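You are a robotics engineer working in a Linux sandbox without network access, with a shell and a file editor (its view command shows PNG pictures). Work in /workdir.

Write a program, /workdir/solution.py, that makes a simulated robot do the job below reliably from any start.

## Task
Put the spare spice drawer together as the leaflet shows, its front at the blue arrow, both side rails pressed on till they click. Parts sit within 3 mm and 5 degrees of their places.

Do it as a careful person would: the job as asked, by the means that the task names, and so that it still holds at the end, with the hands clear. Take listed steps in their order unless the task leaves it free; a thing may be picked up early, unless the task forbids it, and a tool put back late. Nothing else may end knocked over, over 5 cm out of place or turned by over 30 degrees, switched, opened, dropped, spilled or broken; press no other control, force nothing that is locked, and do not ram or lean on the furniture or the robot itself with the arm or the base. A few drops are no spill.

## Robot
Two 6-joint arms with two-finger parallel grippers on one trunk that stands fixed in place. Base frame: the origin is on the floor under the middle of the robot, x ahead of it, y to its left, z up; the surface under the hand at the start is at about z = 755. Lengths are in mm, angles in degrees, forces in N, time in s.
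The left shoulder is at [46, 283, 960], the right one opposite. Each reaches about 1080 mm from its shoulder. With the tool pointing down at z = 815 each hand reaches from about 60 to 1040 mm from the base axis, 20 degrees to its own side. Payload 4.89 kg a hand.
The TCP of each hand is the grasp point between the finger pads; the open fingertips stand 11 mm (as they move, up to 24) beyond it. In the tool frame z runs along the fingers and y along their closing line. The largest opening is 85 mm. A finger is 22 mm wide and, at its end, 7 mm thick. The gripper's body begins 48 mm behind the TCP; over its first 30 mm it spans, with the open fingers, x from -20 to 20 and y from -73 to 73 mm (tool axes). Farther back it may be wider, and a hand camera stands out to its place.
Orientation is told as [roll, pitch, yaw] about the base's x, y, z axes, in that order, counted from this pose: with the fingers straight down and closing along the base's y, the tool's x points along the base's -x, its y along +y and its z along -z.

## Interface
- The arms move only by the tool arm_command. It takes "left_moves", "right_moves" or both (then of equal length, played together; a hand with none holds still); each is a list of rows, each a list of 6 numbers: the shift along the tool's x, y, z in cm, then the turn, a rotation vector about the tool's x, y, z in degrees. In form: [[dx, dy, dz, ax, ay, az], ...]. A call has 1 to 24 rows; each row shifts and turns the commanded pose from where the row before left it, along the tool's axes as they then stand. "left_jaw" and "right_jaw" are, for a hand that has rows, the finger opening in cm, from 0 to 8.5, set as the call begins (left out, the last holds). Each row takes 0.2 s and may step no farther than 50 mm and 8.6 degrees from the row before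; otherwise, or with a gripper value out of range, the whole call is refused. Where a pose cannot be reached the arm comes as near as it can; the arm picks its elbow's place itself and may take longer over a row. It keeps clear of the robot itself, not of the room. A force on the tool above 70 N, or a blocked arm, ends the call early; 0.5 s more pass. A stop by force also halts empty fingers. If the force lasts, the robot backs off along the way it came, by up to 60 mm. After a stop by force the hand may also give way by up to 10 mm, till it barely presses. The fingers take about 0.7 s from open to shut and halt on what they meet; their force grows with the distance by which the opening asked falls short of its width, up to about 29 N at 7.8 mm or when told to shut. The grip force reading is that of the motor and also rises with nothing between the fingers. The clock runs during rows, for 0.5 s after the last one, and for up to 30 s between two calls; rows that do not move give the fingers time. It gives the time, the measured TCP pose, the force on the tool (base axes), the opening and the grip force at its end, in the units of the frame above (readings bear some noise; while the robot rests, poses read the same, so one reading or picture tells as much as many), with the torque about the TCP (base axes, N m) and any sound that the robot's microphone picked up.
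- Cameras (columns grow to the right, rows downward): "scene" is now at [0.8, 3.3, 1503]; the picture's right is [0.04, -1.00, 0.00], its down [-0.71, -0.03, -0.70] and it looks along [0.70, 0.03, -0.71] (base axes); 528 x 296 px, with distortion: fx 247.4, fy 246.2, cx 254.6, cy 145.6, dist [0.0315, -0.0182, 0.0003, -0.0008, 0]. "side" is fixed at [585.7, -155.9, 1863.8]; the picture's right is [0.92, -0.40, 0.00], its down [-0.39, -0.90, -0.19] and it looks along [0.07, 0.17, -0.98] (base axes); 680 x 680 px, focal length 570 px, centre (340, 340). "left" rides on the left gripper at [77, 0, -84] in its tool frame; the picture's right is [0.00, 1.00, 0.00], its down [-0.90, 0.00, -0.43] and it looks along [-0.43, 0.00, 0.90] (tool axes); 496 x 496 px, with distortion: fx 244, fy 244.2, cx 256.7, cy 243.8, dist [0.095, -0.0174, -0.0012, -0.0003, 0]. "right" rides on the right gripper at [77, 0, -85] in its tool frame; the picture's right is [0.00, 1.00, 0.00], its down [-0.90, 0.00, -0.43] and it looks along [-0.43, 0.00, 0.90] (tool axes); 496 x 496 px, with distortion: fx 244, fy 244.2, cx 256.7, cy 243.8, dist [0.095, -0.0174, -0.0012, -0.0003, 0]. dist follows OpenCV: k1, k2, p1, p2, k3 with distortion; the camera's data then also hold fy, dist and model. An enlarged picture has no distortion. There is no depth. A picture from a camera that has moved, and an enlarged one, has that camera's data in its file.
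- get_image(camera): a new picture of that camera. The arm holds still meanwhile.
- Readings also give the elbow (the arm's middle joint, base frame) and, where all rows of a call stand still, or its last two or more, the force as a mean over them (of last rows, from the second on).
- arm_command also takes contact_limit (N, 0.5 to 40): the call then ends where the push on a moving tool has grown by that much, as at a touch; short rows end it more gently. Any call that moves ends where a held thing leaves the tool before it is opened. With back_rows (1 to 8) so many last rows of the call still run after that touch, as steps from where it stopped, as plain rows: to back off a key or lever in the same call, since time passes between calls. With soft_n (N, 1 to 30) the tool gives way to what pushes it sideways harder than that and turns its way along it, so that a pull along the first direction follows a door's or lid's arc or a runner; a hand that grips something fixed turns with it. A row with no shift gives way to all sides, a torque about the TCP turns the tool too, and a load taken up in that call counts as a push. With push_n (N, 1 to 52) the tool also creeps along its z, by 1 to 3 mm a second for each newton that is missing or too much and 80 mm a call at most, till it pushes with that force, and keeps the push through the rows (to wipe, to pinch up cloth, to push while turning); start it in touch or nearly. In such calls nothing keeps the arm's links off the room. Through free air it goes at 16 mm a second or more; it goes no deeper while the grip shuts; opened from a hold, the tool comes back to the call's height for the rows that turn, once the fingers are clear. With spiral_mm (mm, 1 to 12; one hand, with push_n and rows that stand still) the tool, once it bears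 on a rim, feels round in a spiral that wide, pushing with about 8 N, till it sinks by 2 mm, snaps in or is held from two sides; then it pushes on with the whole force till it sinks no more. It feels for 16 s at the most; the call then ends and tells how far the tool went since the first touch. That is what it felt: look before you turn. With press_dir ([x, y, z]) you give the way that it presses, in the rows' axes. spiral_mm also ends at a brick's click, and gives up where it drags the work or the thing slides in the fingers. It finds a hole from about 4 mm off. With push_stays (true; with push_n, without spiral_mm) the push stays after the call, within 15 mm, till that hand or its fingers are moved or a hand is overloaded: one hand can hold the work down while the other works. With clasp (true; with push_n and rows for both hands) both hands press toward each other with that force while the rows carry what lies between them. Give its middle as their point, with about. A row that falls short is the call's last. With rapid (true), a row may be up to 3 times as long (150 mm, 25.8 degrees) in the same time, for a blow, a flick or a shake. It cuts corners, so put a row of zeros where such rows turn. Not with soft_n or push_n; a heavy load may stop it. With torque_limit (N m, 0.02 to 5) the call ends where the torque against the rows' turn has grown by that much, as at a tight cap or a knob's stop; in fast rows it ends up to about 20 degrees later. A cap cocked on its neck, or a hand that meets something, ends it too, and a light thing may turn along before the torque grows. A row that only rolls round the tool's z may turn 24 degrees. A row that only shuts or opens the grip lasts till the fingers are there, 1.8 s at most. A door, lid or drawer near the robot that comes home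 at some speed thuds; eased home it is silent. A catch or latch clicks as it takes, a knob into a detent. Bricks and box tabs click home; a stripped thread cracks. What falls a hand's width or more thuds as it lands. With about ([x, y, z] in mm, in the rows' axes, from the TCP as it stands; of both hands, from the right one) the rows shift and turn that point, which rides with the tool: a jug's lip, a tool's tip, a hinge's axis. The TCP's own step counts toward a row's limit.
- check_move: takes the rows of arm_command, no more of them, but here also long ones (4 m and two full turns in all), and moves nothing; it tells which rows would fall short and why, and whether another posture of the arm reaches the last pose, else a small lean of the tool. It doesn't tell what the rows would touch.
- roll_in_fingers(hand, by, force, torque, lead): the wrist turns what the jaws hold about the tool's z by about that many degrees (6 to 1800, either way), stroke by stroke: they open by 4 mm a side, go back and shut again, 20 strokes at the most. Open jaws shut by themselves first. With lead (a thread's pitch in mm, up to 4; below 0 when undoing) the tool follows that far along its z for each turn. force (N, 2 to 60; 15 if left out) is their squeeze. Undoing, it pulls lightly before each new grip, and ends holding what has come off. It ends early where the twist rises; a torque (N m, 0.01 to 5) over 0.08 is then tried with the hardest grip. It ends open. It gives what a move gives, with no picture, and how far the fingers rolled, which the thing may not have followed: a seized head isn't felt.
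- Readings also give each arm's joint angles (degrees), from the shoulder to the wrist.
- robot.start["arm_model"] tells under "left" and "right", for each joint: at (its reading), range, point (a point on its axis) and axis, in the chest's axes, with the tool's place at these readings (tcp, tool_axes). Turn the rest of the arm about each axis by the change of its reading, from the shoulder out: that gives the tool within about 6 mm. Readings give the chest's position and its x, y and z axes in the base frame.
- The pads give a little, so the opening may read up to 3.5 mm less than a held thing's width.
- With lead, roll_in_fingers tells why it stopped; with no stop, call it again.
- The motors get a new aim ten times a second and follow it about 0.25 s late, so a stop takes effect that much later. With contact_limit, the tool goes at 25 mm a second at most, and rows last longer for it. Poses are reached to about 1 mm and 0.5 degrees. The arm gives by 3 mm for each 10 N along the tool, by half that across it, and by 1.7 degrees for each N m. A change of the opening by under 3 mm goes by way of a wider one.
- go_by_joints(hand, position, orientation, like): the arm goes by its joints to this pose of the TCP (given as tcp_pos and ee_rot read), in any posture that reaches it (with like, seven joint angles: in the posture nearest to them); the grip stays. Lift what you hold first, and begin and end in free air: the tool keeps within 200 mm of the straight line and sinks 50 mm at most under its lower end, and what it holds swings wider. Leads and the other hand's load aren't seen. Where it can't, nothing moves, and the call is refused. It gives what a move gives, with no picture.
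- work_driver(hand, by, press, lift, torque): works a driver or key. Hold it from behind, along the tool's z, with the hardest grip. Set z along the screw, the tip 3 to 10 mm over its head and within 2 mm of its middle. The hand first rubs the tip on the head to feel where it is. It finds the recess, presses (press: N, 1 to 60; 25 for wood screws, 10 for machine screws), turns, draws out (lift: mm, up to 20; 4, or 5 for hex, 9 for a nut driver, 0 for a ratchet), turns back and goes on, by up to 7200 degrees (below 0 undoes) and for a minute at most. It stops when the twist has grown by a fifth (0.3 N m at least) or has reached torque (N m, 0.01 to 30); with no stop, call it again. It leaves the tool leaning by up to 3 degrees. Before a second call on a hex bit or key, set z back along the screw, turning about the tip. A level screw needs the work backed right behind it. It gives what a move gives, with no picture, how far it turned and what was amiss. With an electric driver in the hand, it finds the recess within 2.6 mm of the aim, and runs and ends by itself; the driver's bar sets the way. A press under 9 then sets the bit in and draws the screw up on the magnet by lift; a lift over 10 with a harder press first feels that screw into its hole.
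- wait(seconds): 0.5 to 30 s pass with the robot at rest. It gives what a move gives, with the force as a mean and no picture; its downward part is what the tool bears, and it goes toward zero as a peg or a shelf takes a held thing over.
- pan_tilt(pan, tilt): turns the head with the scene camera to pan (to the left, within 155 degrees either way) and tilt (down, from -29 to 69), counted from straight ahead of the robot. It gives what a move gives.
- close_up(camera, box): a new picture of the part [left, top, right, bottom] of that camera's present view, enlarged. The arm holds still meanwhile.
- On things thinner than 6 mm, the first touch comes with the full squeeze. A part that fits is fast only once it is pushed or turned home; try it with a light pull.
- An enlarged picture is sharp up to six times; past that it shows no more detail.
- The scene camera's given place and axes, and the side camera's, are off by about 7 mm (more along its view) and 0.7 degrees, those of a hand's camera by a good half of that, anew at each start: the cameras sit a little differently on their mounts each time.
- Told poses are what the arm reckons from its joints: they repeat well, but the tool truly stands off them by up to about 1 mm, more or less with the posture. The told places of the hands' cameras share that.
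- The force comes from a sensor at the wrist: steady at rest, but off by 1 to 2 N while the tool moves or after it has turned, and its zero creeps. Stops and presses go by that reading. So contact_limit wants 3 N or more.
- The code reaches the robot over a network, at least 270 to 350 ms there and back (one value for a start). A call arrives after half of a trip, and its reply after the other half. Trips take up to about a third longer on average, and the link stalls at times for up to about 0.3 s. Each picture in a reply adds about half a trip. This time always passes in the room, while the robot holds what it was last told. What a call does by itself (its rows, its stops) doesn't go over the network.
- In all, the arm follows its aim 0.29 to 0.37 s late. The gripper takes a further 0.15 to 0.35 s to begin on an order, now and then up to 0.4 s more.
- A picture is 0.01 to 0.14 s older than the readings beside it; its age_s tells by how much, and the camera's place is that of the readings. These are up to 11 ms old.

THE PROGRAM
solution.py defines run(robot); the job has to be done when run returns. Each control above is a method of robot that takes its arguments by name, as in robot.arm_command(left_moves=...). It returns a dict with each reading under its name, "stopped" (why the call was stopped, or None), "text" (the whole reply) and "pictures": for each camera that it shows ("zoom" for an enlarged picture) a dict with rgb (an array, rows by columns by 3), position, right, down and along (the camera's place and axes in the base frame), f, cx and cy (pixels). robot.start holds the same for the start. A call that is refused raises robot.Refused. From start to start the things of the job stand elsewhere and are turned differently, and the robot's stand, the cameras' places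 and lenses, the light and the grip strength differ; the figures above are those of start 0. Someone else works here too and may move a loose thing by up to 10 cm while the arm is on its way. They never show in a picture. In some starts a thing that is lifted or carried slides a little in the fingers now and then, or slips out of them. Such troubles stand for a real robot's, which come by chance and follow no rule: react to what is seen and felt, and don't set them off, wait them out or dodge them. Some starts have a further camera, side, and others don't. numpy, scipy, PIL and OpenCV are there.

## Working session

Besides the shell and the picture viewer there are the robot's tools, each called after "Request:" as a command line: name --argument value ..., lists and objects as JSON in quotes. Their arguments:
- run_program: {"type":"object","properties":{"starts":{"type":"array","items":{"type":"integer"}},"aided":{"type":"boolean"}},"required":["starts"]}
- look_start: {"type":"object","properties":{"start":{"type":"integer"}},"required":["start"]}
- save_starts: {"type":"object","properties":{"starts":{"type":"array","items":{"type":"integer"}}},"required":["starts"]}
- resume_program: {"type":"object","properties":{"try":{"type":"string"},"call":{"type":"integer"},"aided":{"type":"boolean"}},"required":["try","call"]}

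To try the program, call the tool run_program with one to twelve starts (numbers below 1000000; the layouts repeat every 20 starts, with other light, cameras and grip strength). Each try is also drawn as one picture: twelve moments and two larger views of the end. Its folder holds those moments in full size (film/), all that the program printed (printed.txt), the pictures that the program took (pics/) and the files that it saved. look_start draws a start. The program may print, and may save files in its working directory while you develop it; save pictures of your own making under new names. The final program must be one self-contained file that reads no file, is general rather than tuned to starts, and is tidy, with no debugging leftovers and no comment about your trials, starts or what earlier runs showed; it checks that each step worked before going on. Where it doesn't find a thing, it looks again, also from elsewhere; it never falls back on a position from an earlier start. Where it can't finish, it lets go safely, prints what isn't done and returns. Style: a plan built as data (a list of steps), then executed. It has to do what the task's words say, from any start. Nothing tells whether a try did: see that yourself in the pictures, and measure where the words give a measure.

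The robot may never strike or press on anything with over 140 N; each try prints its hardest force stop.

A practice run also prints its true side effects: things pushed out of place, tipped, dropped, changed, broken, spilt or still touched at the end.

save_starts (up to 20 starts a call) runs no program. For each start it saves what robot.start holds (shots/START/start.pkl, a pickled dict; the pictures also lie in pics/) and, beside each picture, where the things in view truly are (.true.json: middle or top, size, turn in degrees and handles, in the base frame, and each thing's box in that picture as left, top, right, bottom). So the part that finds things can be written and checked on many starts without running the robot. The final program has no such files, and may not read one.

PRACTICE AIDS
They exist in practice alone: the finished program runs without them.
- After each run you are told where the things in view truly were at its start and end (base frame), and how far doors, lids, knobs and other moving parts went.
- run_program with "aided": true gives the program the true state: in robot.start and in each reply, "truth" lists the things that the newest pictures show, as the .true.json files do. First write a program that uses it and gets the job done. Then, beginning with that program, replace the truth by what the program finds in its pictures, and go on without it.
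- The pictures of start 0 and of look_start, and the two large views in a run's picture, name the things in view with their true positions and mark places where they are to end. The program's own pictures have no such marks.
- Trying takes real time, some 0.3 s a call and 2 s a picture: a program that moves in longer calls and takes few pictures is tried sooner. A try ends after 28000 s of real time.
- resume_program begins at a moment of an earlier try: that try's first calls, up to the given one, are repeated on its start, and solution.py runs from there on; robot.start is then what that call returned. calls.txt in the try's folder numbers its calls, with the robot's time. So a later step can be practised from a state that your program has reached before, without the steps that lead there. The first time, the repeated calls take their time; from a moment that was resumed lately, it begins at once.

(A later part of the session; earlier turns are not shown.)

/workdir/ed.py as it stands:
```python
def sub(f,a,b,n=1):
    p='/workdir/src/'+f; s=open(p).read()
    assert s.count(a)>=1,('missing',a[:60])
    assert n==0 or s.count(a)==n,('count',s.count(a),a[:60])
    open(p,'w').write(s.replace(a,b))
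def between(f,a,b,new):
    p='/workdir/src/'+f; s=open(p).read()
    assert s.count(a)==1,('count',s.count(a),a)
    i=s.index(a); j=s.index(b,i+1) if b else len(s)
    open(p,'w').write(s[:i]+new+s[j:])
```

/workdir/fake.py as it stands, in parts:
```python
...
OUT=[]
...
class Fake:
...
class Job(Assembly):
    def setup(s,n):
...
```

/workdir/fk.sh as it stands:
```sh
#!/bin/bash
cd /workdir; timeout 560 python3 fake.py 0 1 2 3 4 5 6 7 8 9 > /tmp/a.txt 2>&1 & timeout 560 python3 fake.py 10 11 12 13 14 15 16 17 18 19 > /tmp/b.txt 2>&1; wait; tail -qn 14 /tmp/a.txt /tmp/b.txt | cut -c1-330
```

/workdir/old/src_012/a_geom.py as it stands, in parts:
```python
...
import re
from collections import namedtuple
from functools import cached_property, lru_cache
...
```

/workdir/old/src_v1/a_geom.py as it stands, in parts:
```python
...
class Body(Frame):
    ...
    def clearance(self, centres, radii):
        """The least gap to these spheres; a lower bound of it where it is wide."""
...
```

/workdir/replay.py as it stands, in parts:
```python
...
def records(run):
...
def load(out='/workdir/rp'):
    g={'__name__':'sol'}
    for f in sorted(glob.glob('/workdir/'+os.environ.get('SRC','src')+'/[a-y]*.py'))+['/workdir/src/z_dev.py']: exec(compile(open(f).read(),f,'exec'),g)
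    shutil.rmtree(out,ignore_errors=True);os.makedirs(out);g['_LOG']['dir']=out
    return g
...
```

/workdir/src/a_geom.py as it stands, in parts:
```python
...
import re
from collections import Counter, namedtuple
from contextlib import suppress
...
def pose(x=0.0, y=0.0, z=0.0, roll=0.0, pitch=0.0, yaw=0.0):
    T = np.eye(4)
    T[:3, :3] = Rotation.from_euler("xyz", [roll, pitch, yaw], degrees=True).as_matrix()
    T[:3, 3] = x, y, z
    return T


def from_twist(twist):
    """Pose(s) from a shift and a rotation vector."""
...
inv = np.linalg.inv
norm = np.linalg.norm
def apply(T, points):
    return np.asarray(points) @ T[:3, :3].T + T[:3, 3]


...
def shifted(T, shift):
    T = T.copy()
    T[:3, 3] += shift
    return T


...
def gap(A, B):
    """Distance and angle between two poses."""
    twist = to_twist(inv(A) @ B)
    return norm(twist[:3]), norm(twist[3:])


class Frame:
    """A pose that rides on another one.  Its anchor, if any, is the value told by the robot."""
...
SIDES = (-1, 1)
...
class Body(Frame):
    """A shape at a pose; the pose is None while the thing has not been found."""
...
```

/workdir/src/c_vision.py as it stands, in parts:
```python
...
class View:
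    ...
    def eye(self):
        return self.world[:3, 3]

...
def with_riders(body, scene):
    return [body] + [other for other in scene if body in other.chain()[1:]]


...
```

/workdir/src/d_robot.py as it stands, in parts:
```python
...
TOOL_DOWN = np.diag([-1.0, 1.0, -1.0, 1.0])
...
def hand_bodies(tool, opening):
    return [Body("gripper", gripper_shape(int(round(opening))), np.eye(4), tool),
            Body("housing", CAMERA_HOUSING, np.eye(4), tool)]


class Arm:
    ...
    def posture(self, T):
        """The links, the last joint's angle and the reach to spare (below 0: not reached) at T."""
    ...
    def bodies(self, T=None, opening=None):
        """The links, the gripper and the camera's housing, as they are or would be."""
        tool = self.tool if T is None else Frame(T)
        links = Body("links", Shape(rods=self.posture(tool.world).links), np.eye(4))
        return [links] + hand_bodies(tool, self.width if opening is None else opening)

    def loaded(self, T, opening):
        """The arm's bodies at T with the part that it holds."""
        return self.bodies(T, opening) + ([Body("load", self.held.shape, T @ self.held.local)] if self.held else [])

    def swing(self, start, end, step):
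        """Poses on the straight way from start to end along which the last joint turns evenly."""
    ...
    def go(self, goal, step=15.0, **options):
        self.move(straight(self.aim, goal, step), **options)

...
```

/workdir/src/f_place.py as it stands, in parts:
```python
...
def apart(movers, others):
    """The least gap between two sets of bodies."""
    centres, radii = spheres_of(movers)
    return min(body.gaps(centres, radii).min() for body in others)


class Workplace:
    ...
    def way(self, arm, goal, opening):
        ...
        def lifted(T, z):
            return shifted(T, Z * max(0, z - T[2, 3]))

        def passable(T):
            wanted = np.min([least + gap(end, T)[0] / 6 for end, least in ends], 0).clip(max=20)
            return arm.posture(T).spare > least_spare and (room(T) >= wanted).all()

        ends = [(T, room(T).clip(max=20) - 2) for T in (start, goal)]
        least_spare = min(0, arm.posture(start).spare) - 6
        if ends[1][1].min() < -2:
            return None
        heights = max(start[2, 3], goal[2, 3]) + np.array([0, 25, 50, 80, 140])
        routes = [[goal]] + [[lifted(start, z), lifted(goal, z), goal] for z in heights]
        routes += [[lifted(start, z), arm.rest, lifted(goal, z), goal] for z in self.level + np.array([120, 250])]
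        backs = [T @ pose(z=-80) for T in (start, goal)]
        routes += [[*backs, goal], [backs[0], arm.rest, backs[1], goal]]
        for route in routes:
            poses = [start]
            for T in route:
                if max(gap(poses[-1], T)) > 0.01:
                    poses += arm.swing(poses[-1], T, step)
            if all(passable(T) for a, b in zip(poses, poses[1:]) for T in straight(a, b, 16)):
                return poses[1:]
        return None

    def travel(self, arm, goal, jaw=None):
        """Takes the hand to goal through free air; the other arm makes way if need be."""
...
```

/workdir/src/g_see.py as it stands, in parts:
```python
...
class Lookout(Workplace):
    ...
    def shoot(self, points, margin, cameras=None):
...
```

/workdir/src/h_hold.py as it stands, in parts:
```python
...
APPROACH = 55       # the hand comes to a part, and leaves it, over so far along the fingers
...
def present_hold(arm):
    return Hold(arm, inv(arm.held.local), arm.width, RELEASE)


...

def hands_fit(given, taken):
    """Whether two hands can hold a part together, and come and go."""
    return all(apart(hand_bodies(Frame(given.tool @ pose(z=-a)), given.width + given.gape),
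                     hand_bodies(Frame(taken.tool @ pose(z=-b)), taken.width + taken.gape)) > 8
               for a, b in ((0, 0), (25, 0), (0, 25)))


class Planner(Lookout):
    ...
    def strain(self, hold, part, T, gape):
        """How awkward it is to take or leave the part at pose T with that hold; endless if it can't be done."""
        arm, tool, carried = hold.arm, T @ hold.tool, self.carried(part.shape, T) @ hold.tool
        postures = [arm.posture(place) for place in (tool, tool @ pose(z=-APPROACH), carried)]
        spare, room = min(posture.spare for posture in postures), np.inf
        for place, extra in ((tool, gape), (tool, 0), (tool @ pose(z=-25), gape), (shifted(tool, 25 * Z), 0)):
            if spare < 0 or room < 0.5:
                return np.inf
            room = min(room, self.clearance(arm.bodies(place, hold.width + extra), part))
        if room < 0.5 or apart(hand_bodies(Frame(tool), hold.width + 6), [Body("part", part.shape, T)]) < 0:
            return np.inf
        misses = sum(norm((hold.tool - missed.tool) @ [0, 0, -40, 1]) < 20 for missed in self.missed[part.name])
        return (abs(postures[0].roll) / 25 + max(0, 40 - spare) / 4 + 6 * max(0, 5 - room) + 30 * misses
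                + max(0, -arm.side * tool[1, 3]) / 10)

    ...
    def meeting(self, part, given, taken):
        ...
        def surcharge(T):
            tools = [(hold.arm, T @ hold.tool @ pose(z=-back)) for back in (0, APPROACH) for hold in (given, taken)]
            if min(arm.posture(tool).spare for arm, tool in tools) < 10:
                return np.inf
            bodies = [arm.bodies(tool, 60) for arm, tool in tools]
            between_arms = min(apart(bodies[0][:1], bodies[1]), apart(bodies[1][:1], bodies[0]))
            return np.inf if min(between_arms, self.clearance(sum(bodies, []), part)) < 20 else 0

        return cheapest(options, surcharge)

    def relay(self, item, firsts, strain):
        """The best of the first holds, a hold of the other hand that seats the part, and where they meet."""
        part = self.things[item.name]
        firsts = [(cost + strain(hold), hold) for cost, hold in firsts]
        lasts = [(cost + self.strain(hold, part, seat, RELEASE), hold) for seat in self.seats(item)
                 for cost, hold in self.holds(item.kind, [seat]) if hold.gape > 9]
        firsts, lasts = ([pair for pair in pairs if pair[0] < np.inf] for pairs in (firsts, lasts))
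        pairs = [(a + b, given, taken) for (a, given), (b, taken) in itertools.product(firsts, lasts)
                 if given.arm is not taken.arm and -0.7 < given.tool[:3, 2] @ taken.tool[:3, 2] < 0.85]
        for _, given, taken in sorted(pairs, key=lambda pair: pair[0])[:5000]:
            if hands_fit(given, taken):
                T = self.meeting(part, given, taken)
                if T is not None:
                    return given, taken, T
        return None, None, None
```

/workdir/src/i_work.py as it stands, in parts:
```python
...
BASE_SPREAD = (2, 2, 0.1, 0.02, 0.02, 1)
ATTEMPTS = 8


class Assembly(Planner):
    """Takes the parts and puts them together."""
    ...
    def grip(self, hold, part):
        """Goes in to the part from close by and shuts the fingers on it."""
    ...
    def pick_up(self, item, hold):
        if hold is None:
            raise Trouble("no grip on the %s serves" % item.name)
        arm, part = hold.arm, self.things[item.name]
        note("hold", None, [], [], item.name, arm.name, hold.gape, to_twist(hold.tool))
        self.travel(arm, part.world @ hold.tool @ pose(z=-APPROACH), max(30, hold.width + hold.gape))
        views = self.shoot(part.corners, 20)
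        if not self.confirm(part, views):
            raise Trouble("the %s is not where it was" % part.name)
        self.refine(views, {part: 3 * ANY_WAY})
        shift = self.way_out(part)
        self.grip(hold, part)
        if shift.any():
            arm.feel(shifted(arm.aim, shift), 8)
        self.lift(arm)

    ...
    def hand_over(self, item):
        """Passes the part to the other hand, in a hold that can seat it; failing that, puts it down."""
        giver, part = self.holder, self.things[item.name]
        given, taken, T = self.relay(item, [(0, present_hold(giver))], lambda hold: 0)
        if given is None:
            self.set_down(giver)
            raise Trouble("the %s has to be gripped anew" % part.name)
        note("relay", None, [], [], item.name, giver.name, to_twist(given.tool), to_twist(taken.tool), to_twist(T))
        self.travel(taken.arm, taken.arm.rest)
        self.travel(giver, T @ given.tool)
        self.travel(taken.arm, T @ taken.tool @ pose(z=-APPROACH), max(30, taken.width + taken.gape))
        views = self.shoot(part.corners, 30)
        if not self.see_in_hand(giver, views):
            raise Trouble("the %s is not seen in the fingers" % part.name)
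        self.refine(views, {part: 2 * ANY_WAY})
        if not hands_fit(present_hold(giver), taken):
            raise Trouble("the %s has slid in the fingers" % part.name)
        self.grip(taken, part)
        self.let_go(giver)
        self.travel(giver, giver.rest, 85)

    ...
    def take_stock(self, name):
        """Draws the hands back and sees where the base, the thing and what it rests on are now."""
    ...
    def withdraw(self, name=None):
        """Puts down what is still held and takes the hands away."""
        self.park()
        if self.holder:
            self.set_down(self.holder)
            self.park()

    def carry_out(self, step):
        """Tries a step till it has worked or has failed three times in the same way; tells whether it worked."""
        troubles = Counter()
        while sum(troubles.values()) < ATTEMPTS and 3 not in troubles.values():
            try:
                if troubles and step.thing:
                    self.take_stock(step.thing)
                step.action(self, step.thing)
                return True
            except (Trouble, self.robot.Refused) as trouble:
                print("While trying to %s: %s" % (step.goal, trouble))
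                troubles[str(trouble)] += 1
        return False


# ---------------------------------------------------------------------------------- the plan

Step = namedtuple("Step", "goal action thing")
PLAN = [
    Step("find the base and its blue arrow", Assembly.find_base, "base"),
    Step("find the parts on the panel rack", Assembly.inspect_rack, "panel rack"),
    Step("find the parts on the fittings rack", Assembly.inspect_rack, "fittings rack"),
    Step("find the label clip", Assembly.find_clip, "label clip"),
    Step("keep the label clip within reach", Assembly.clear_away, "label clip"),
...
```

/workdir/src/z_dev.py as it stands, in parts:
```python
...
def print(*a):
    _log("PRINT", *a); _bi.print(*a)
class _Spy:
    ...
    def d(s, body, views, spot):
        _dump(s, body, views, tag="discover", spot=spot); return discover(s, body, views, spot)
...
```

```bash
cd /workdir && cat fake.py; grep -n "def poses_around" -A8 src/a_geom.py src/c_vision.py | cut -c1-160; grep -n "def leaflet_shape" -A10 src/b_models.py
```

```text
"""Planner test with a kinematic stand-in: python3 fake.py START... [drop=NAME:pitch:yaw:dx:dy]"""
import os;os.environ['OPENBLAS_NUM_THREADS']='1'
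import sys,glob,pickle,json,time,numpy as np
g={'__name__':'sol'}
for f in sorted(glob.glob('/workdir/src/*.py')):
    if 'z_dev' not in f: exec(compile(open(f).read(),f,'exec'),g)
globals().update({k:v for k,v in g.items() if not k.startswith('__')})
np.set_printoptions(precision=0,suppress=True,linewidth=200)
OUT=[]
def _note(tag,body,views,scene,*a):
    if tag=='hold':
        T=from_twist(a[3]);z=T[:3,2]
        OUT.append('%s:%s%s y%d l%d t%d'%(a[0][:2],a[1][0].upper(),'' if a[2]>8 else '!',apply(T,[0,0,15])[1],np.degrees(np.arcsin(z[1])),np.degrees(np.arctan2(z[0],-z[2]))))
    if tag=='draw': OUT.append('DRAW%s%s'%(a[1][0],a[2]))
    if tag=='relay': OUT.append('RELAY(%d)'%angle_between(from_twist(a[2])[:3,2],from_twist(a[3])[:3,2]))
g['note']=_note
g['print']=lambda *a:OUT.append('<<'+' '.join(map(str,a))[:110]+'>>')
def truth(s):
    d={}
    for c in ('scene','side','left','right'):
        p=f'/workdir/shots/{s}/pics/000_{c}.true.json'
        if os.path.exists(p):
            for t in json.load(open(p))['things']:
                if not any(o['centre']==t['centre'] for o in d.setdefault(t['name'],[])): d[t['name']].append(t)
    return d
class Fake:
    class Refused(Exception): pass
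    def __init__(s,start):
        s.start=pickle.load(open(f'/workdir/shots/{start}/start.pkl','rb'));s.r=dict(s.start);s.calls=0;s.rows=0
        s.T={h:pose(*s.r[h+'_tcp_pos'],*s.r[h+'_ee_rot'])@TOOL_DOWN for h in ('left','right')};s.meet=0
    def arm_command(s,**k):
        s.calls+=1
        for h in s.T:
            if h+'_moves' in k:
                assert 1<=len(k[h+'_moves'])<=24
                for r in k[h+'_moves']:
                    assert norm(r[:3])<=5 and norm(r[3:])<=8.6,r
                    s.T[h]=s.T[h]@from_twist(np.array(r)*[10,10,10,1,1,1]);s.rows+=1
                if h+'_jaw' in k: s.r[h+'_width']=k[h+'_jaw']*10 or s.meet
                s.r[h+'_tcp_pos']=s.T[h][:3,3].tolist();s.r[h+'_ee_rot']=Rotation.from_matrix((s.T[h]@TOOL_DOWN)[:3,:3]).as_euler('xyz',degrees=True)
        return {**s.r,'stopped':None}
class Job(Assembly):
    def setup(s,n):
        d=truth(n);T=s.things;d.setdefault('panel rack',[{'centre':[765,410,762],'yaw':-114}])
        def put(b,t,dy):
            R=pose(yaw=t['yaw']+dy);b.put(shifted(R,t['centre']-apply(R,b.shape.bounds.mean(0))))
        put(s.base,d['drawer base'][0],90);put(s.racks[1],d['fittings rack'][0],90);put(s.racks[0],d['panel rack'][0],90);put(T['label clip'],d['label clip'][0],90)
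        L=d['leaflet'][0] if 'leaflet' in d else {'centre':[s.base.middle[0]+245,s.base.middle[1]+180,888],'yaw':-90}
        R=pose(pitch=30,yaw=L['yaw']+90);s.leaflet.put(shifted(R,L['centre']-apply(R,[22,0,165])))
        K={2:(827,191),5:(940,326),12:(869,285),13:(882,221),14:(866,215),16:(852,179)}
        if n in K: s.leaflet.put(pose(*K[n],760,pitch=30))
        for i in ITEMS.values():
            if i.rack: T[i.name].local,T[i.name].parent=i.slot,T[i.rack]
        rails=[T['left side rail'],T['right side rail']]
        for t in d.get('side rail',[]):
            if min(norm(r.middle-t['centre']) for r in rails)>4:
                r=max(rails,key=lambda r:min(norm(r.middle-u['centre']) for u in d['side rail']));put(r,t,0);OUT.append('loose')
        s.calibrated=True
        for a in s.arms: a.move(a.swing(a.aim,a.rest,45),jaw=85)
    def shoot(s,*a): return []
    def confirm(s,*a): return True
    see_in_hand=refine=settle=confirm
    def grip(s,hold,part):
        s.robot.meet=hold.width;super().grip(hold,part);s.robot.meet=0
    def push_down(s,item,*a):
        if item.clicks: s.sounds.append('snap')
        return super().push_down(item,*a)
    def viewpoint(s,arm,*a):
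        T=super().viewpoint(arm,*a)
        if T is arm.rest: OUT.append('NOVIEW')
        return T
    def locate(s,name):
        p=s.things[name];s.park()
        if name=='drawer front' and p.world[2,0]<-.95:
            T=p.world;y=unit(T[:3,1]*[1,1,0]);R=np.eye(4);R[:3,:3]=np.array([-Z,y,np.cross(-Z,y)]).T;R[:3,3]=[*T[:2,3],s.level+9];p.put(R@FRONT_TIPPED)
    def set_down(s,arm,*a):
        p=arm.held;super().set_down(arm,*a);OUT.append('DOWN%s'%p.middle)
if __name__=='__main__':
    for n in map(int,sys.argv[1:]):
        t=time.time();OUT.clear();j=Job(Fake(n));j.setup(n);g['ATTEMPTS']=1
        for st in PLAN[4:]:
            if not j.carry_out(st): break
        j.carry_out(Step('w',Assembly.withdraw,None))
        print(n,'%ds c%d r%d'%(time.time()-t,j.robot.calls,j.robot.rows),' | '.join(OUT).replace(' y0','').replace(' l0','').replace(' t0','').replace('<<The drawer is put together.>>',''),flush=True)
src/c_vision.py:362:def poses_around(T, spread, count):
src/c_vision.py-363-    """The pose T and random ones around it."""
src/c_vision.py-364-    rng = np.random.default_rng(0)
src/c_vision.py-365-    return T @ from_twist(rng.normal(size=(count, 6)) * spread * np.linspace(0, 1, count)[:, None] ** 0.3)
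src/c_vision.py-366-
src/c_vision.py-367-
75:def leaflet_shape():
76-    rows = [line((0, -201, z), (0, 201, z), -X) for z in (5.5, 93, 181, 268)]
77-    columns = [line((0, 100.5 * i, 93), (0, 100.5 * i, 268), -X) for i in range(-2, 3)]
78-    return Shape([Box((0, 2), even(210), (0, 300), "white")], marks=rows + columns)
79-
80-
81-def fingertip(opening):
82-    """How far the fingertips stand beyond the TCP at that opening."""
83-    return np.sqrt(57.5 ** 2 - (opening / 2 - 5.65) ** 2) - 33
84-
85-
```

```bash
cd /workdir && cat > replay2.py <<'EOF'
"""python3 replay2.py RUN STARTRUN: the pictures of a try of the final build, with a kinematic stand-in for the arms"""
from replay import *
import json
g=load('/workdir/rp/'+sys.argv[1]);globals().update({k:v for k,v in g.items() if not k.startswith('_') and k!='print'})
class Replay:
    class Refused(Exception): pass
    def __init__(s):
        s.start=records(sys.argv[2])[0][2] if 'start' in sys.argv[2] else pickle.load(open(f'shots/{sys.argv[2]}/start.pkl','rb'));s.r=dict(s.start);s.r['pictures']={}
        s.T={h:pose(*s.r[h+'_tcp_pos'],*s.r[h+'_ee_rot'])@TOOL_DOWN for h in ('left','right')};s.meet=0
        s.pics=sorted(glob.glob('/workdir/runs/'+sys.argv[1]+'/pics/*_zoom.png'),key=lambda p:int(os.path.basename(p).split('_')[0]))
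    def arm_command(s,**k):
        for h in s.T:
            if h+'_moves' in k:
                for r in k[h+'_moves']: s.T[h]=s.T[h]@from_twist(np.array(r)*[10,10,10,1,1,1])
                if h+'_jaw' in k: s.r[h+'_width']=k[h+'_jaw']*10 or s.meet
                s.r[h+'_tcp_pos']=s.T[h][:3,3].round(1).tolist();s.r[h+'_ee_rot']=Rotation.from_matrix((s.T[h]@TOOL_DOWN)[:3,:3]).as_euler('xyz',degrees=True).round(1).tolist()
        return {**s.r,'stopped':None,'text':''}
    def close_up(s,camera,box):
        if not s.pics: raise SystemExit('end')
        p=s.pics.pop(0);d=json.load(open(p[:-3]+'json'));d['rgb']=np.array(Image.open(p).convert('RGB'))
        if camera!='scene':
            e=norm(apply(s.T[camera],[77,0,-84])-d['position'])
            if e>8: g['_log']('DIVERGED',p[-12:],camera,e)
        return {**s.r,'pictures':{'zoom':d}}
R=Replay();grip=Assembly.grip
def gr(s,hold,part): R.meet=hold.width-0.2;grip(s,hold,part);R.meet=0
Assembly.grip=gr
g['run'](R)
EOF
timeout 570 python3 replay2.py 023_start118 024_start118; grep -v "^  c" rp/023_start118/log.txt | cut -c1-150 | grep -v -E "settle (.*divider|.*rail|bar|drawer)|calib " | head -50
```

```text
While trying to fit the back panel: the left arm finds no clear way
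While trying to fit the back panel: the left arm finds no clear way
While trying to fit the back panel: the left arm finds no clear way
Not done: fit the back panel; fit the drawer front; fit the lengthwise divider; fit the rear cross divider; fit the middle cross divider; fit the front cross divider; fit the left side rail; fit the right side rail; fit the bar handle; fit the label clip; look the drawer over
#1 2s table panel rack [694.07 212.44 755.00 0.00 0.00 1.33]
#2 4s table fittings rack [687.22 -349.03 755.00 0.00 0.00 -11.34]
#3 5s table base [707.76 -34.24 755.00 0.00 0.00 -2.68]
#4 6s table leaflet [858.89 229.12 760.00 -0.00 30.00 -2.38]
#12 14s calibrated base [723.11 -52.28 755.27 0.00 0.00 -3.65] [7.00 0.00] M(0.79 0.73) 0.74 [1.38 1.23 8.92 0.32 -0.19 -0.26] [2.51 4.43 5.77 0.07 0.
#13 15s leaflet leaflet [875.43 209.84 760.27 -0.00 30.00 -0.37] M(0.68 0.42)
#14 21s settle panel rack [708.78 198.16 755.27 0.00 0.00 1.42] True M(0.10 0.05) M(0.82 0.69) M(0.53 0.16) M(0.46 0.08)
#15 21s settle back panel [110.61 0.20 6.11 0.42 -0.43 0.24] True M(0.86 0.57)
#20 27s settle fittings rack [702.55 -369.82 755.27 0.00 0.00 -10.91] True M(0.15 0.08) M(0.60 0.45) M(0.33 0.14) M(0.32 0.14)
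#25 39s settle label clip [574.27 -148.06 754.50 0.56 -0.47 141.60] True M(0.22 0.10) M(0.83 0.63) M(0.83 0.63) M(0.83 0.65) M(0.61 0.41) M(0.83 0.63)
#26 40s hold label clip right 18 [0.00 0.00 28.20 127.28 127.28 0.00]
#27 40s settle label clip [574.73 -148.00 754.55 0.26 0.49 141.54] True M(0.89 0.74)
#28 42s settle label clip [1.27 1.86 25.77 -179.75 -1.53 90.07] True M(0.64 0.37) M(0.80 0.55) M(0.80 0.56) M(0.78 0.54) M(0.68 0.34) M(0.80 0.57) M(0
#29 46s settle label clip [892.28 -202.39 755.25 -0.34 1.35 141.11] True M(0.51 0.31) M(0.72 0.54) M(0.71 0.53) M(0.71 0.53)
#30 47s hold back panel left 18 [-2.50 0.00 50.49 127.28 127.28 0.00]
#31 47s settle back panel [110.44 0.34 6.17 0.02 0.26 -0.07] True M(0.80 0.55)
#32 48s settle back panel [0.00 3.20 50.81 179.31 0.24 90.18] True M(0.82 0.72)
#33 48s settle base [723.52 -52.73 755.27 0.00 0.00 -3.62] True M(0.74 0.63)
#34 48s watch back panel [0.20 3.45 50.42 179.50 0.29 89.99] M(0.88 0.77) [0.66 0.57 99.68 -0.52 -0.32 -0.07]
#35 48s settle back panel [0.07 3.90 50.40 179.64 0.38 90.08] True M(0.81 0.67)
#36 49s settle base [723.46 -52.81 755.27 0.01 -0.00 -3.60] True M(0.74 0.63)
#37 49s watch back panel [-0.37 3.95 50.09 179.56 0.33 90.02] M(0.83 0.70) [0.62 -0.29 57.37 0.07 -0.08 -0.02]
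#38 51s relay back panel left [-3.66 -0.01 50.12 -126.87 -126.92 -0.11] [0.00 -80.67 67.81 -98.86 -98.86 -44.01] [946.86 -67.38 910.17 -23.76 -29.82 -
PRINT While trying to fit the back panel: the left arm finds no clear way
#39 51s settle base [723.38 -52.38 755.27 0.01 -0.00 -3.65] True M(0.81 0.55)
#40 51s settle back panel [0.54 5.72 51.25 179.37 0.36 90.30] True M(0.78 0.55)
#41 53s relay back panel left [-5.39 -1.14 51.28 -126.44 -127.12 -0.30] [0.00 -80.67 67.81 -98.86 -98.86 -44.01] [948.01 -67.22 910.33 -23.86 -29.84 -
PRINT While trying to fit the back panel: the left arm finds no clear way
#42 54s settle base [723.38 -52.41 755.27 0.01 -0.00 -3.65] True M(0.81 0.55)
#43 54s settle back panel [0.15 4.27 50.11 179.83 0.71 90.16] True M(0.87 0.73)
#44 56s relay back panel left [-3.64 -0.32 50.16 -126.65 -127.02 0.60] [0.00 -80.67 67.81 -98.86 -98.86 -44.01] [947.00 -67.07 910.30 -23.74 -30.12 -5
PRINT While trying to fit the back panel: the left arm finds no clear way
PRINT Not done: fit the back panel; fit the drawer front; fit the lengthwise divider; fit the rear cross divider; fit the middle cross divider; fit th
END 56s
```

```bash
cd /workdir && cat > e.py <<'EOF'
from ed import *
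sub('h_hold.py','''        if room < 0.5 or apart(hand_bodies(Frame(tool), hold.width + 6), [Body("part", part.shape, T)]) < 0:
            return np.inf
''','''        if room < 0.5 or not (arm.held is part or encloses(hold, part)):
            return np.inf
''')
sub('h_hold.py','''def hands_fit(given, taken):
    """Whether two hands can hold a part together, and come and go."""
''','''def encloses(hold, part):
    """Whether the hand can close round the part without meeting it elsewhere."""
    return apart(hand_bodies(Frame(hold.tool), hold.width + 6), [Body("part", part.shape, np.eye(4))]) >= 0


def hands_fit(given, taken, room):
    """Whether two hands can hold a part together, and come and go, with so much room between them."""
''')
sub('h_hold.py','taken.width + taken.gape)) > 8\n','taken.width + taken.gape)) > room\n')
sub('h_hold.py','if hands_fit(given, taken):','if hands_fit(given, taken, 8):')
sub('i_work.py','hands_fit(present_hold(giver), taken):','hands_fit(present_hold(giver), taken, 5):')
sub('h_hold.py','''            between_arms = min(apart(bodies[0][:1], bodies[1]), apart(bodies[1][:1], bodies[0]))
            return np.inf if min(between_arms, self.clearance(sum(bodies, []), part)) < 20 else 0
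''','''            between_arms = min(apart(bodies[0][:1], bodies[1]), apart(bodies[1][:1], bodies[0]))
            around = self.clearance(sum(bodies, [Body("part", part.shape, T)]), part)
            return np.inf if min(between_arms, around) < 20 else 0
''')
between('i_work.py','    def carry_out(self, step):','\n\n# ---','''    def carry_out(self, step):
        """Tries a step till it has worked or keeps failing in the same way; tells whether it worked."""
        troubles, repeats = [], 0
        while len(troubles) < ATTEMPTS and repeats < REPEATS:
            try:
                if repeats > 1:
                    self.withdraw()
                if troubles and step.thing:
                    self.take_stock(step.thing)
                step.action(self, step.thing)
                return True
            except (Trouble, self.robot.Refused) as trouble:
                print("While trying to %s: %s" % (step.goal, trouble))
                troubles.append(str(trouble))
                repeats = troubles.count(str(trouble))
        return False
''')
sub('i_work.py','ATTEMPTS = 8\n','ATTEMPTS = 10       # a step is given up after so many troubles,\nREPEATS = 4         # or after so many of one kind\n')
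sub('a_geom.py','from collections import Counter, namedtuple','from collections import namedtuple')
EOF
python3 e.py; grep -n Counter src/*.py; cat > fuzz.py <<'EOF'
"""Planner under measuring errors, slides and moved things: python3 fuzz.py SEED..."""
from fake import *
class Noisy(Job):
    def grip(s,hold,part):
        super().grip(hold,part);big=3 if s.rng.random()<0.25 else 1
        P=pose(z=12);n=s.rng.normal(size=6)*[1.5*big,1.2,1.5*big,0.7,1.5*big,0.7];n[2]=max(n[2],-2)
        part.local=P@from_twist(n)@inv(P)@part.local
for n in map(int,sys.argv[1:]):
    t=time.time();OUT.clear();j=Noisy(Fake(n%20));j.rng=np.random.default_rng(n);j.setup(n%20)
    for name in ('label clip','base','panel rack','fittings rack'):
        b=j.things[name]
        if j.rng.random()<(0.7 if name=='label clip' else 0.25):
            for _ in range(30):
                old=b.local;a=j.rng.uniform(0,7);b.local=shifted(old@pose(yaw=j.rng.uniform(-25,25)),np.array([np.cos(a),np.sin(a),0])*j.rng.uniform(30,100))
                grp=with_riders(b,j.scene)
                if apart(grp,[o for o in j.scene if o not in grp])>(12 if name=='label clip' else 35): OUT.append('moved '+name[:5]);break
                b.local=old
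    ok=all(j.carry_out(st) for st in PLAN[4:])
    print(n,'OK' if ok else 'FAIL','%ds'%(time.time()-t),' | '.join(o.replace('While trying to ','') for o in OUT if o[2]!=':' ),flush=True)
EOF
(timeout 570 python3 fuzz.py $(seq 0 2 38) > /tmp/a.txt 2>&1 & timeout 570 python3 fuzz.py $(seq 1 2 39) > /tmp/b.txt 2>&1; wait); cat /tmp/a.txt /tmp/b.txt | wc -l;  cat /tmp/a.txt /tmp/b.txt | grep -E "FAIL|<<|RELAY|DRAW|NOVIEW|Error" | cut -c1-330
```

```text
38
0 OK 58s moved label | DOWN[ 650. -160.  765.] | <<fit the label clip: the label clip has to be gripped anew>>
28 FAIL 85s moved fitti | <<fit the drawer front: no hand can get at the drawer front>> | <<fit the drawer front: no hand can get at the drawer front>> | <<fit the drawer front: no hand can get at the drawer front>> | <<fit the drawer front: no hand can get at the drawer front>>
30 OK 94s moved label | RELAY(38)
3 FAIL 168s moved label | moved base | moved fitti | <<fit the label clip: the left arm finds no clear way>> | <<fit the label clip: the left arm finds no clear way>> | <<fit the label clip: the left arm finds no clear way>> | <<fit the label clip: the left arm finds no clear way>>
25 OK 97s moved label | moved base | moved fitti | RELAY(39)
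```

```bash
cd /workdir && cat > t7.py <<'EOF'
import sys
src=open('fuzz.py').read().replace("    ok=all(","""    from pt import rpy
    print({k:rpy(j.things[k].world)[[0,1,5]] for k in ('label clip','base','panel rack','fittings rack','leaflet')})
    way=j.way
    def w(arm,goal,op):
        r=way(arm,goal,op)
        if r is None: print('noway',arm.name,rpy(arm.aim@TOOL_DOWN),rpy(goal@TOOL_DOWN),op,arm.held and arm.held.name,'spare %.0f'%arm.posture(goal).spare,sorted((round(apart([b],[t]),1),b.name,t.name) for t in j.scene if t is not arm.held for b in arm.loaded(goal,op))[:2])
        return r
    j.way=w;g['REPEATS']=1
    ok=all(""")
exec(src)
EOF
(python3 t7.py 3 > /tmp/a.txt & python3 t7.py 28 > /tmp/b.txt; wait); cat /tmp/a.txt /tmp/b.txt | cut -c1-330
```

```text
{'label clip': array([771.,  45., -68.]), 'base': array([530.,  27.,   6.]), 'panel rack': array([552., 375.,  -6.]), 'fittings rack': array([ 615., -346.,   34.]), 'leaflet': array([717., 271.,   1.])}
noway left [ 321.  186. 1112.    0.  -36.  -70.] [776.  32. 836.   0.  12. -68.] 64.0 None spare 50 [(np.float64(10.0), 'gripper', 'leaflet'), (np.float64(39.9), 'housing', 'leaflet')]
3 FAIL 48s moved label | moved base | moved fitti | <<fit the label clip: the left arm finds no clear way>>
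{'label clip': array([973., -50., 150.]), 'base': array([747.,  59., -87.]), 'panel rack': array([731., 350.,  -4.]), 'fittings rack': array([ 903., -268.,    0.]), 'leaflet': array([912., 253.,   1.])}
28 FAIL 22s moved fitti | <<fit the drawer front: no hand can get at the drawer front>>
```

```bash
cd /workdir && cat > e.py <<'EOF'
from ed import *
sub('f_place.py','''        def passable(T):
            wanted = np.min([least + gap(end, T)[0] / 6 for end, least in ends], 0).clip(max=20)
''','''        def passable(T, margin):
            wanted = np.min([least + gap(end, T)[0] / 6 for end, least in ends], 0).clip(max=(margin, 20))
''')
sub('f_place.py','        for route in routes:\n','        for margin, route in itertools.product((20, 6), routes):\n')
sub('f_place.py','all(passable(T) for','all(passable(T, margin) for')
sub('i_work.py','''        self.travel(arm, part.world @ hold.tool @ pose(z=-APPROACH), max(30, hold.width + hold.gape))
        views = self.shoot(part.corners, 20)
''','''        try:
            self.travel(arm, part.world @ hold.tool @ pose(z=-APPROACH), max(30, hold.width + hold.gape))
        except Blocked:
            self.missed[part.name].append(hold)
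            raise
        views = self.shoot(part.corners, 20)
''')
EOF
python3 e.py; sed -i "s/(0.7 if name=='label clip' else 0.25)/(0.8 if name=='label clip' else 0.25 if n<40 else 0)/" fuzz.py
(timeout 1500 python3 fuzz.py 3 $(seq 40 2 138) > /tmp/a.txt 2>&1 & timeout 1500 python3 fuzz.py $(seq 41 2 139) > /tmp/b.txt 2>&1; wait); cat /tmp/a.txt /tmp/b.txt | wc -l;  cat /tmp/a.txt /tmp/b.txt | grep -E "^3 |FAIL|<<|RELAY|DRAW|NOVIEW|Error" | cut -c1-250
```

```text
Still running in the background as job /tmp/bash_jobs.1000/03a14b1bb388 (pid 8775).
```

```bash
cat /tmp/bash_jobs.1000/03a14b1bb388/stdout
```

```text
76
3 OK 119s moved label | moved base | moved fitti | DOWN[730. -20. 765.] | <<fit the label clip: the label clip has to be gripped anew>>
48 OK 98s moved label | RELAY(40)
56 OK 49s moved label | DOWN[ 870. -120.  765.] | <<fit the label clip: the label clip has to be gripped anew>>
60 OK 57s moved label | DOWN[ 650. -160.  765.] | <<fit the label clip: the label clip has to be gripped anew>>
66 OK 77s DOWN[ 610. -120.  764.] | RELAY(41)
68 FAIL 228s moved label | <<fit the label clip: no hand can get at the label clip>> | <<fit the label clip: no hand can get at the label clip>> | <<fit the label clip: no hand can get at the label clip>> | <<fit the label clip: no hand can get at th
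80 OK 66s moved label | DOWN[ 650. -160.  765.] | <<fit the label clip: the label clip has to be gripped anew>>
98 OK 16s DOWN[ 910. -220.  765.] | RELAY(32)
110 OK 28s RELAY(39)
116 OK 47s moved label | DOWN[ 890. -140.  765.] | <<fit the label clip: the label clip has to be gripped anew>>
118 OK 18s DOWN[ 910. -220.  764.] | RELAY(35)
43 FAIL 172s moved label | <<fit the label clip: the left arm finds no clear way>> | <<fit the label clip: the left arm finds no clear way>> | <<fit the label clip: the left arm finds no clear way>> | <<fit the label clip: the left arm finds no clear
55 OK 25s RELAY(59)
63 FAIL 95s moved label | <<fit the label clip: the left arm finds no clear way>> | <<fit the label clip: the left arm finds no clear way>> | <<fit the label clip: the left arm finds no clear way>> | <<fit the label clip: the left arm finds no clear 
69 OK 49s loose | moved label | RELAY(34)
75 OK 81s moved label | DOWN[ 550. -180.  764.] | <<fit the label clip: the label clip has to be gripped anew>>
91 FAIL 143s moved label | RELAY(56) | <<fit the label clip: the left arm finds no clear way>> | <<fit the label clip: the left arm finds no clear way>> | <<fit the label clip: the left arm finds no clear way>> | <<fit the label clip: the left arm fi
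103 OK 101s moved label | DRAWr[40. -6.  0.] | DOWN[770. -20. 764.] | <<fit the label clip: the label clip has to be gripped anew>>
```

```bash
cd /workdir && sed -i "s/if o\[2\]!=':' )/if o[2]!=':' or 't7' in sys.argv[0] and o[:2]=='la')/" fuzz.py; sed -i "s/for k in ('label clip','base','panel rack','fittings rack','leaflet')/for k in ('label clip','base','leaflet')/; s/round(apart(\[b\],\[t\]),1)/int(apart([b],[t]))/" t7.py; (timeout 570 python3 t7.py 68 43 56 60 80 > /tmp/a.txt & timeout 570 python3 t7.py 63 91 103 75 116 > /tmp/b.txt; wait); cat /tmp/a.txt /tmp/b.txt | sed 's/array//g' | cut -c1-260
```

```text
{'label clip': ([1042.,  -75.,  159.]), 'base': ([747.,  59., -87.]), 'leaflet': ([912., 253.,   1.])}
68 FAIL 66s moved label | <<fit the label clip: no hand can get at the label clip>>
{'label clip': ([ 862.,    2., -107.]), 'base': ([571.,  22.,   7.]), 'leaflet': ([717., 271.,   1.])}
noway left [ 377.  137. 1072.    0.  -36.  -70.] [850.   5. 838.   0.   0. -17.] 41.0 None spare 14 [(19, 'gripper', 'leaflet'), (29, 'housing', 'leaflet')]
noway left [ 377.  137. 1072.    0.  -36.  -70.] [850.   5. 838.   0.   0. -17.] 41.0 None spare 14 [(19, 'gripper', 'leaflet'), (29, 'housing', 'leaflet')]
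43 FAIL 20s moved label | la:L y-12 l0 t0 | <<fit the label clip: the left arm finds no clear way>>
{'label clip': ([1023., -263.,  179.]), 'base': ([678.,  44., 169.]), 'leaflet': ([852., 179.,   0.])}
56 FAIL 43s moved label | la:R y0 l0 t-23 | DOWN[ 870. -120.  765.] | <<fit the label clip: the label clip has to be gripped anew>>
{'label clip': ([1059., -242.,   13.]), 'base': ([709.,  33.,  -9.]), 'leaflet': ([868., 226.,  -1.])}
60 FAIL 49s moved label | la:R y0 l0 t35 | DOWN[ 650. -160.  765.] | <<fit the label clip: the label clip has to be gripped anew>>
{'label clip': ([1032., -252.,   12.]), 'base': ([709.,  33.,  -9.]), 'leaflet': ([868., 226.,  -1.])}
80 FAIL 53s moved label | la:R y0 l0 t23 | DOWN[ 650. -160.  765.] | <<fit the label clip: the label clip has to be gripped anew>>
{'label clip': ([829.,  15., -98.]), 'base': ([571.,  22.,   7.]), 'leaflet': ([717., 271.,   1.])}
noway left [ 377.  137. 1072.    0.  -36.  -70.] [829.  15. 838.   0.   0.  -8.] 41.0 None spare 37 [(8, 'gripper', 'leaflet'), (32, 'links', 'leaflet')]
noway left [ 377.  137. 1072.    0.  -36.  -70.] [829.  15. 838.   0.   0.  -8.] 41.0 None spare 37 [(8, 'gripper', 'leaflet'), (32, 'links', 'leaflet')]
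63 FAIL 18s moved label | la:L y0 l0 t0 | <<fit the label clip: the left arm finds no clear way>>
{'label clip': ([893.,  13.,  65.]), 'base': ([642.,  89.,  98.]), 'leaflet': ([818., 300.,  -3.])}
noway left [ 600.  112. 1039.    0.  -48.  -70.] [880.  20. 839.  -0. -12. -25.] 41.0 None spare 46 [(0, 'gripper', 'leaflet'), (38, 'gripper', 'label clip')]
noway left [ 600.  112. 1039.    0.  -48.  -70.] [880.  20. 839.  -0. -12. -25.] 41.0 None spare 46 [(0, 'gripper', 'leaflet'), (38, 'gripper', 'label clip')]
91 FAIL 84s moved label | RELAY(56) | la:L y0 l-12 t0 | <<fit the label clip: the left arm finds no clear way>>
{'label clip': ([777.,  65., -99.]), 'base': ([571.,  22.,   7.]), 'leaflet': ([717., 271.,   1.])}
103 FAIL 92s moved label | DRAWr[40. -6.  0.] | la:R y0 l0 t-35 | DOWN[770. -20. 764.] | <<fit the label clip: the label clip has to be gripped anew>>
{'label clip': ([ 651., -135.,  -87.]), 'base': ([697.,   7.,  -6.]), 'leaflet': ([824., 228.,   1.])}
75 FAIL 61s moved label | la:R y0 l0 t0 | DOWN[ 550. -180.  764.] | <<fit the label clip: the label clip has to be gripped anew>>
{'label clip': ([1039., -287.,  178.]), 'base': ([678.,  44., 169.]), 'leaflet': ([852., 179.,   0.])}
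116 FAIL 38s moved label | la:R y0 l0 t-23 | DOWN[ 890. -140.  765.] | <<fit the label clip: the label clip has to be gripped anew>>
```

```bash
cd /workdir && cat > e.py <<'EOF'
from ed import *
sub('f_place.py','''        routes += [[lifted(start, z), arm.rest, lifted(goal, z), goal] for z in self.level + np.array([120, 250])]
''','''        short_of_goal = lifted(shifted(goal, -200 * X), self.level + 200)
        routes += [[lifted(start, z), via, lifted(goal, z), goal]
                   for via in (short_of_goal, arm.rest) for z in self.level + np.array([120, 250])]
''')
sub('h_hold.py','''        postures = [arm.posture(place) for place in (tool, tool @ pose(z=-APPROACH), carried)]
''','''        near, ready = tool @ pose(z=-25), tool @ pose(z=-APPROACH)
        postures = [arm.posture(place) for place in (tool, ready, carried)]
''')
sub('h_hold.py','(tool @ pose(z=-25), gape), (shifted(tool, 25 * Z), 0)):','(near, gape), (ready, gape), (shifted(tool, 25 * Z), 0)):')
sub('h_hold.py','''        misses = sum(norm((hold.tool - missed.tool) @ [0, 0, -40, 1]) < 20 for missed in self.missed[part.name])
        return (abs(postures[0].roll) / 25 + max(0, 40 - spare) / 4 + 6 * max(0, 5 - room) + 30 * misses
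''','''        misses = sum(30 * (norm((hold.tool - missed.tool) @ [0, 0, -40, 1]) < 20) + 8 * (missed.arm is arm)
                     for missed in self.missed[part.name])
        return (abs(postures[0].roll) / 25 + max(0, 40 - spare) / 4 + 6 * max(0, 5 - room) + misses
''')
EOF
python3 e.py; (timeout 570 python3 fuzz.py 43 63 103 3 > /tmp/a.txt & timeout 570 python3 fuzz.py 91 110 55 75 > /tmp/b.txt; wait); cat /tmp/a.txt /tmp/b.txt | cut -c1-260
```

```text
43 FAIL 69s moved label | <<fit the label clip: the left arm finds no clear way>> | <<fit the label clip: the right arm finds no clear way>> | <<fit the label clip: the right arm finds no clear way>> | <<fit the label clip: the right arm finds no clear way>> |
63 FAIL 211s moved label | <<fit the label clip: the left arm finds no clear way>> | <<fit the label clip: the right arm finds no clear way>> | <<fit the label clip: the left arm finds no clear way>> | <<fit the label clip: the right arm finds no clear way>> |
103 OK 97s moved label | DRAWr[40. -6.  0.] | DOWN[770. -20. 764.] | <<fit the label clip: the label clip has to be gripped anew>>
3 OK 62s moved label | moved base | moved fitti | DOWN[730. -20. 765.] | <<fit the label clip: the label clip has to be gripped anew>>
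91 OK 118s moved label | RELAY(56)
110 OK 30s RELAY(39)
55 OK 30s RELAY(59)
75 OK 76s moved label | DOWN[ 550. -180.  764.] | <<fit the label clip: the label clip has to be gripped anew>>
```

```bash
cd /workdir && cat > t8.py <<'EOF'
import sys
src=open('t7.py').read().replace("        return r\n","""        if r is None and not hasattr(j,'done'):
            j.done=1;st=arm.aim
            for route in ([goal],[shifted(goal,np.array([-200,0,117])),shifted(goal,37*Z),goal]):
                ps=[st]
                for T in route: ps+=arm.swing(ps[-1],T,45)
                print([(int(T[0,3]),int(T[1,3]),int(T[2,3]),int(arm.posture(T).spare),*min((int(apart([b],[t])),b.name[0],t.name[:3]) for t in j.scene for b in arm.loaded(T,op))) for T in ps[::2]])
        return r
""")
exec(src)
EOF
python3 t8.py 63 | tr -d "' " | cut -c1-500
```

```text
{labelclip:array([829.,15.,-98.]),base:array([571.,22.,7.]),leaflet:array([717.,271.,1.])}
nowayleft[377.137.1072.0.-36.-70.][829.15.838.0.0.-8.]41.0Nonespare37[(8,gripper,leaflet),(32,links,leaflet)]
[(377,137,1072,83,203,g,dra),(433,121,1042,115,169,g,dra),(490,106,1013,158,142,g,dra),(546,91,984,205,117,g,lef),(602,76,955,221,92,g,lef),(659,60,925,230,77,g,bac),(715,45,896,168,43,g,lea),(772,30,867,103,-1,g,lea),(828,15,838,37,8,g,lea)]
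[(377,137,1072,83,203,g,dra),(406,122,1058,108,185,g,dra),(436,108,1044,138,170,g,dra),(465,94,1030,171,155,g,dra),(495,79,1017,206,144,g,dra),(525,65,1003,234,136,g,dra),(554,51,989,248,130,g,dra),(584,36,975,234,125,g,lef),(613,22,962,194,119,g,bac),(668,15,939,148,93,g,rig),(748,15,907,92,35,g,lea),(828,15,875,30,-7,g,lea)]
nowayleft[377.137.1072.0.-36.-70.][829.15.838.0.0.-8.]41.0Nonespare37[(8,gripper,leaflet),(32,links,leaflet)]
63FAIL17smovedlabel|<<fitthelabelclip:theleftarmfindsnoclearway>>
```

```bash
cd /workdir && cat > e.py <<'EOF'
from ed import *
sub('f_place.py','''        short_of_goal = lifted(shifted(goal, -200 * X), self.level + 200)
        routes += [[lifted(start, z), via, lifted(goal, z), goal]
                   for via in (short_of_goal, arm.rest) for z in self.level + np.array([120, 250])]
''','''        routes += [[lifted(start, z), arm.rest, lifted(goal, z), goal] for z in self.level + np.array([120, 250])]
''')
sub('h_hold.py','''        for place, extra in ((tool, gape), (tool, 0), (near, gape), (ready, gape), (shifted(tool, 25 * Z), 0)):
''','''        coming, going = [(tool, gape), (near, gape), (ready, gape)], [(tool, 0), (shifted(tool, 25 * Z), 0), (carried, 0)]
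        for place, extra in coming + going:
''')
sub('h_hold.py','''        coming, going = [(tool, gape), (near, gape), (ready, gape)], [(tool, 0), (shifted(tool, 25 * Z), 0), (carried, 0)]
''','''        coming = [(place, gape) for place in (tool, near, ready)]
        going = [(place, 0) for place in (tool, shifted(tool, 25 * Z), carried)]
''')
EOF
python3 e.py; sed -n '/def strain/,/def pick_strain/p' src/h_hold.py; (timeout 570 python3 fuzz.py 43 3 > /tmp/a.txt & timeout 570 python3 fuzz.py 63 91 > /tmp/b.txt; wait); cat /tmp/a.txt /tmp/b.txt | cut -c1-260
```

```text
    def strain(self, hold, part, T, gape):
        """How awkward it is to take or leave the part at pose T with that hold; endless if it can't be done."""
        arm, tool, carried = hold.arm, T @ hold.tool, self.carried(part.shape, T) @ hold.tool
        near, ready = tool @ pose(z=-25), tool @ pose(z=-APPROACH)
        postures = [arm.posture(place) for place in (tool, ready, carried)]
        spare, room = min(posture.spare for posture in postures), np.inf
        coming = [(place, gape) for place in (tool, near, ready)]
        going = [(place, 0) for place in (tool, shifted(tool, 25 * Z), carried)]
        for place, extra in coming + going:
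            if spare < 0 or room < 0.5:
                return np.inf
            room = min(room, self.clearance(arm.bodies(place, hold.width + extra), part))
        if room < 0.5 or not (arm.held is part or encloses(hold, part)):
            return np.inf
        misses = sum(30 * (norm((hold.tool - missed.tool) @ [0, 0, -40, 1]) < 20) + 8 * (missed.arm is arm)
                     for missed in self.missed[part.name])
        return (abs(postures[0].roll) / 25 + max(0, 40 - spare) / 4 + 6 * max(0, 5 - room) + misses
                + max(0, -arm.side * tool[1, 3]) / 10)

    def pick_strain(self, hold, part):
43 FAIL 60s moved label | <<fit the label clip: the left arm finds no clear way>> | <<fit the label clip: the right arm finds no clear way>> | <<fit the label clip: the right arm finds no clear way>> | <<fit the label clip: the right arm finds no clear way>> |
3 OK 72s moved label | moved base | moved fitti | DOWN[730. -20. 765.] | <<fit the label clip: the label clip has to be gripped anew>>
63 OK 123s moved label | DOWN[790.   0. 765.] | <<fit the label clip: the label clip has to be gripped anew>> | <<fit the label clip: the left arm finds no clear way>>
91 OK 103s moved label | RELAY(56)
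```

```bash
cd /workdir && cat > e.py <<'EOF'
from ed import *
sub('f_place.py','''        routes += [[lifted(start, z), arm.rest, lifted(goal, z), goal] for z in self.level + np.array([120, 250])]
''','''        for z in self.level + np.array([120, 250]):
            detours = [arm.rest] + [shifted(lifted(T, z), 100 * side * Y) for T in (start, goal) for side in SIDES]
            routes += [[lifted(start, z), detour, lifted(goal, z), goal] for detour in detours]
''')
EOF
python3 e.py; (timeout 570 python3 fuzz.py 43 > /tmp/a.txt & timeout 570 python3 fuzz.py 63 > /tmp/b.txt; wait); cat /tmp/a.txt /tmp/b.txt | cut -c1-260; ./fk.sh | cut -c1-150 | sed 's/ y-\?22//g'
```

```text
43 OK 57s moved label | <<fit the label clip: the left arm finds no clear way>>
63 OK 122s moved label | DOWN[790.   0. 765.] | <<fit the label clip: the label clip has to be gripped anew>> | <<fit the label clip: the left arm finds no clear way>>
0 23s c135 r1291 ba:L | dr:R | le:L | re:L | mi:L | fr:L | le:R | ri:R | ba:R | la:R l-12
1 39s c140 r1413 ba:L | dr:R | le:L | re:L | mi:L | fr:L | le:R | ri:R | ba:R | la:R y11
2 25s c152 r1608 la:L | DOWN[ 530. -180.  764.] | ba:L | dr:R | le:L | re:L | mi:L | fr:L | le:R | ri:R | ba:R | la:R
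3 21s c137 r1339 ba:L | dr:R | le:L | re:L | mi:L | fr:L | le:R | ri:R | ba:R | la:R
4 17s c135 r1241 loose | ba:L | dr:R | le:L | re:L | mi:L | fr:L | le:R | ri:R | ba:R | la:R
5 89s c139 r1389 ba:L | dr:R l12 | le:L | re:L | mi:L | fr:L | le:R t-14 | ri:R | ba:R l12 | la:R y-26 l41
6 45s c150 r1519 la:L | DOWN[ 610. -120.  764.] | ba:L l-12 | dr:R | le:L | re:L | mi:L | fr:L | le:R l12 | ri:R | ba:R | la:R
7 15s c137 r1322 ba:L | dr:R | le:L | re:L | mi:L | fr:L | le:R | ri:R | ba:R | la:L
8 42s c139 r1387 ba:L | dr:R l12 | le:L | re:L | mi:L | fr:L | le:R t-14 | ri:R | ba:R l12 | la:R y13 l-24
9 28s c144 r1481 loose | ba:L | dr:R l-12 | le:L | re:L | mi:L | fr:L | le:R | ri:R | ba:R y20 l-12 | la:R
10 23s c132 r1221 ba:L | dr:R | le:L | re:L | mi:L | fr:L | le:R | ri:R | ba:R | la:R l-12
11 26s c138 r1357 ba:L | dr:R | le:L | re:L | mi:L | fr:L | le:R | ri:R | ba:R | la:L
12 20s c146 r1407 la:R | DOWN[ 570. -180.  764.] | ba:L | dr:R | le:L | re:L | mi:L | fr:L | le:R | ri:R | ba:R | la:R
13 16s c145 r1438 ba:L | dr:R | le:L | re:L | mi:L | fr:L | le:R | ri:R | ba:R | la:R
14 24s c135 r1280 ba:L | dr:R | le:L | re:L | mi:L | fr:L | le:R | ri:R | ba:R | la:R
15 27s c133 r1239 ba:L | dr:R | le:L | re:L | mi:L | fr:L | le:R | ri:R | ba:R | la:R y-12 l12
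16 23s c143 r1567 ba:L | dr:R | le:L | re:L | mi:L | fr:L | le:R | ri:R | ba:R | la:R
17 16s c138 r1329 ba:L | dr:R | le:L | re:L | mi:L | fr:L | le:R | ri:R | ba:R | la:R
18 22s c144 r1314 la:R | DOWN[ 910. -220.  764.] | ba:L | dr:R | le:L | re:L | mi:L | fr:L | le:R | ri:R | ba:R | la:R
19 32s c141 r1455 ba:L | dr:R | le:L | re:L | mi:L | fr:L | le:R | ri:R | ba:R | la:L
```

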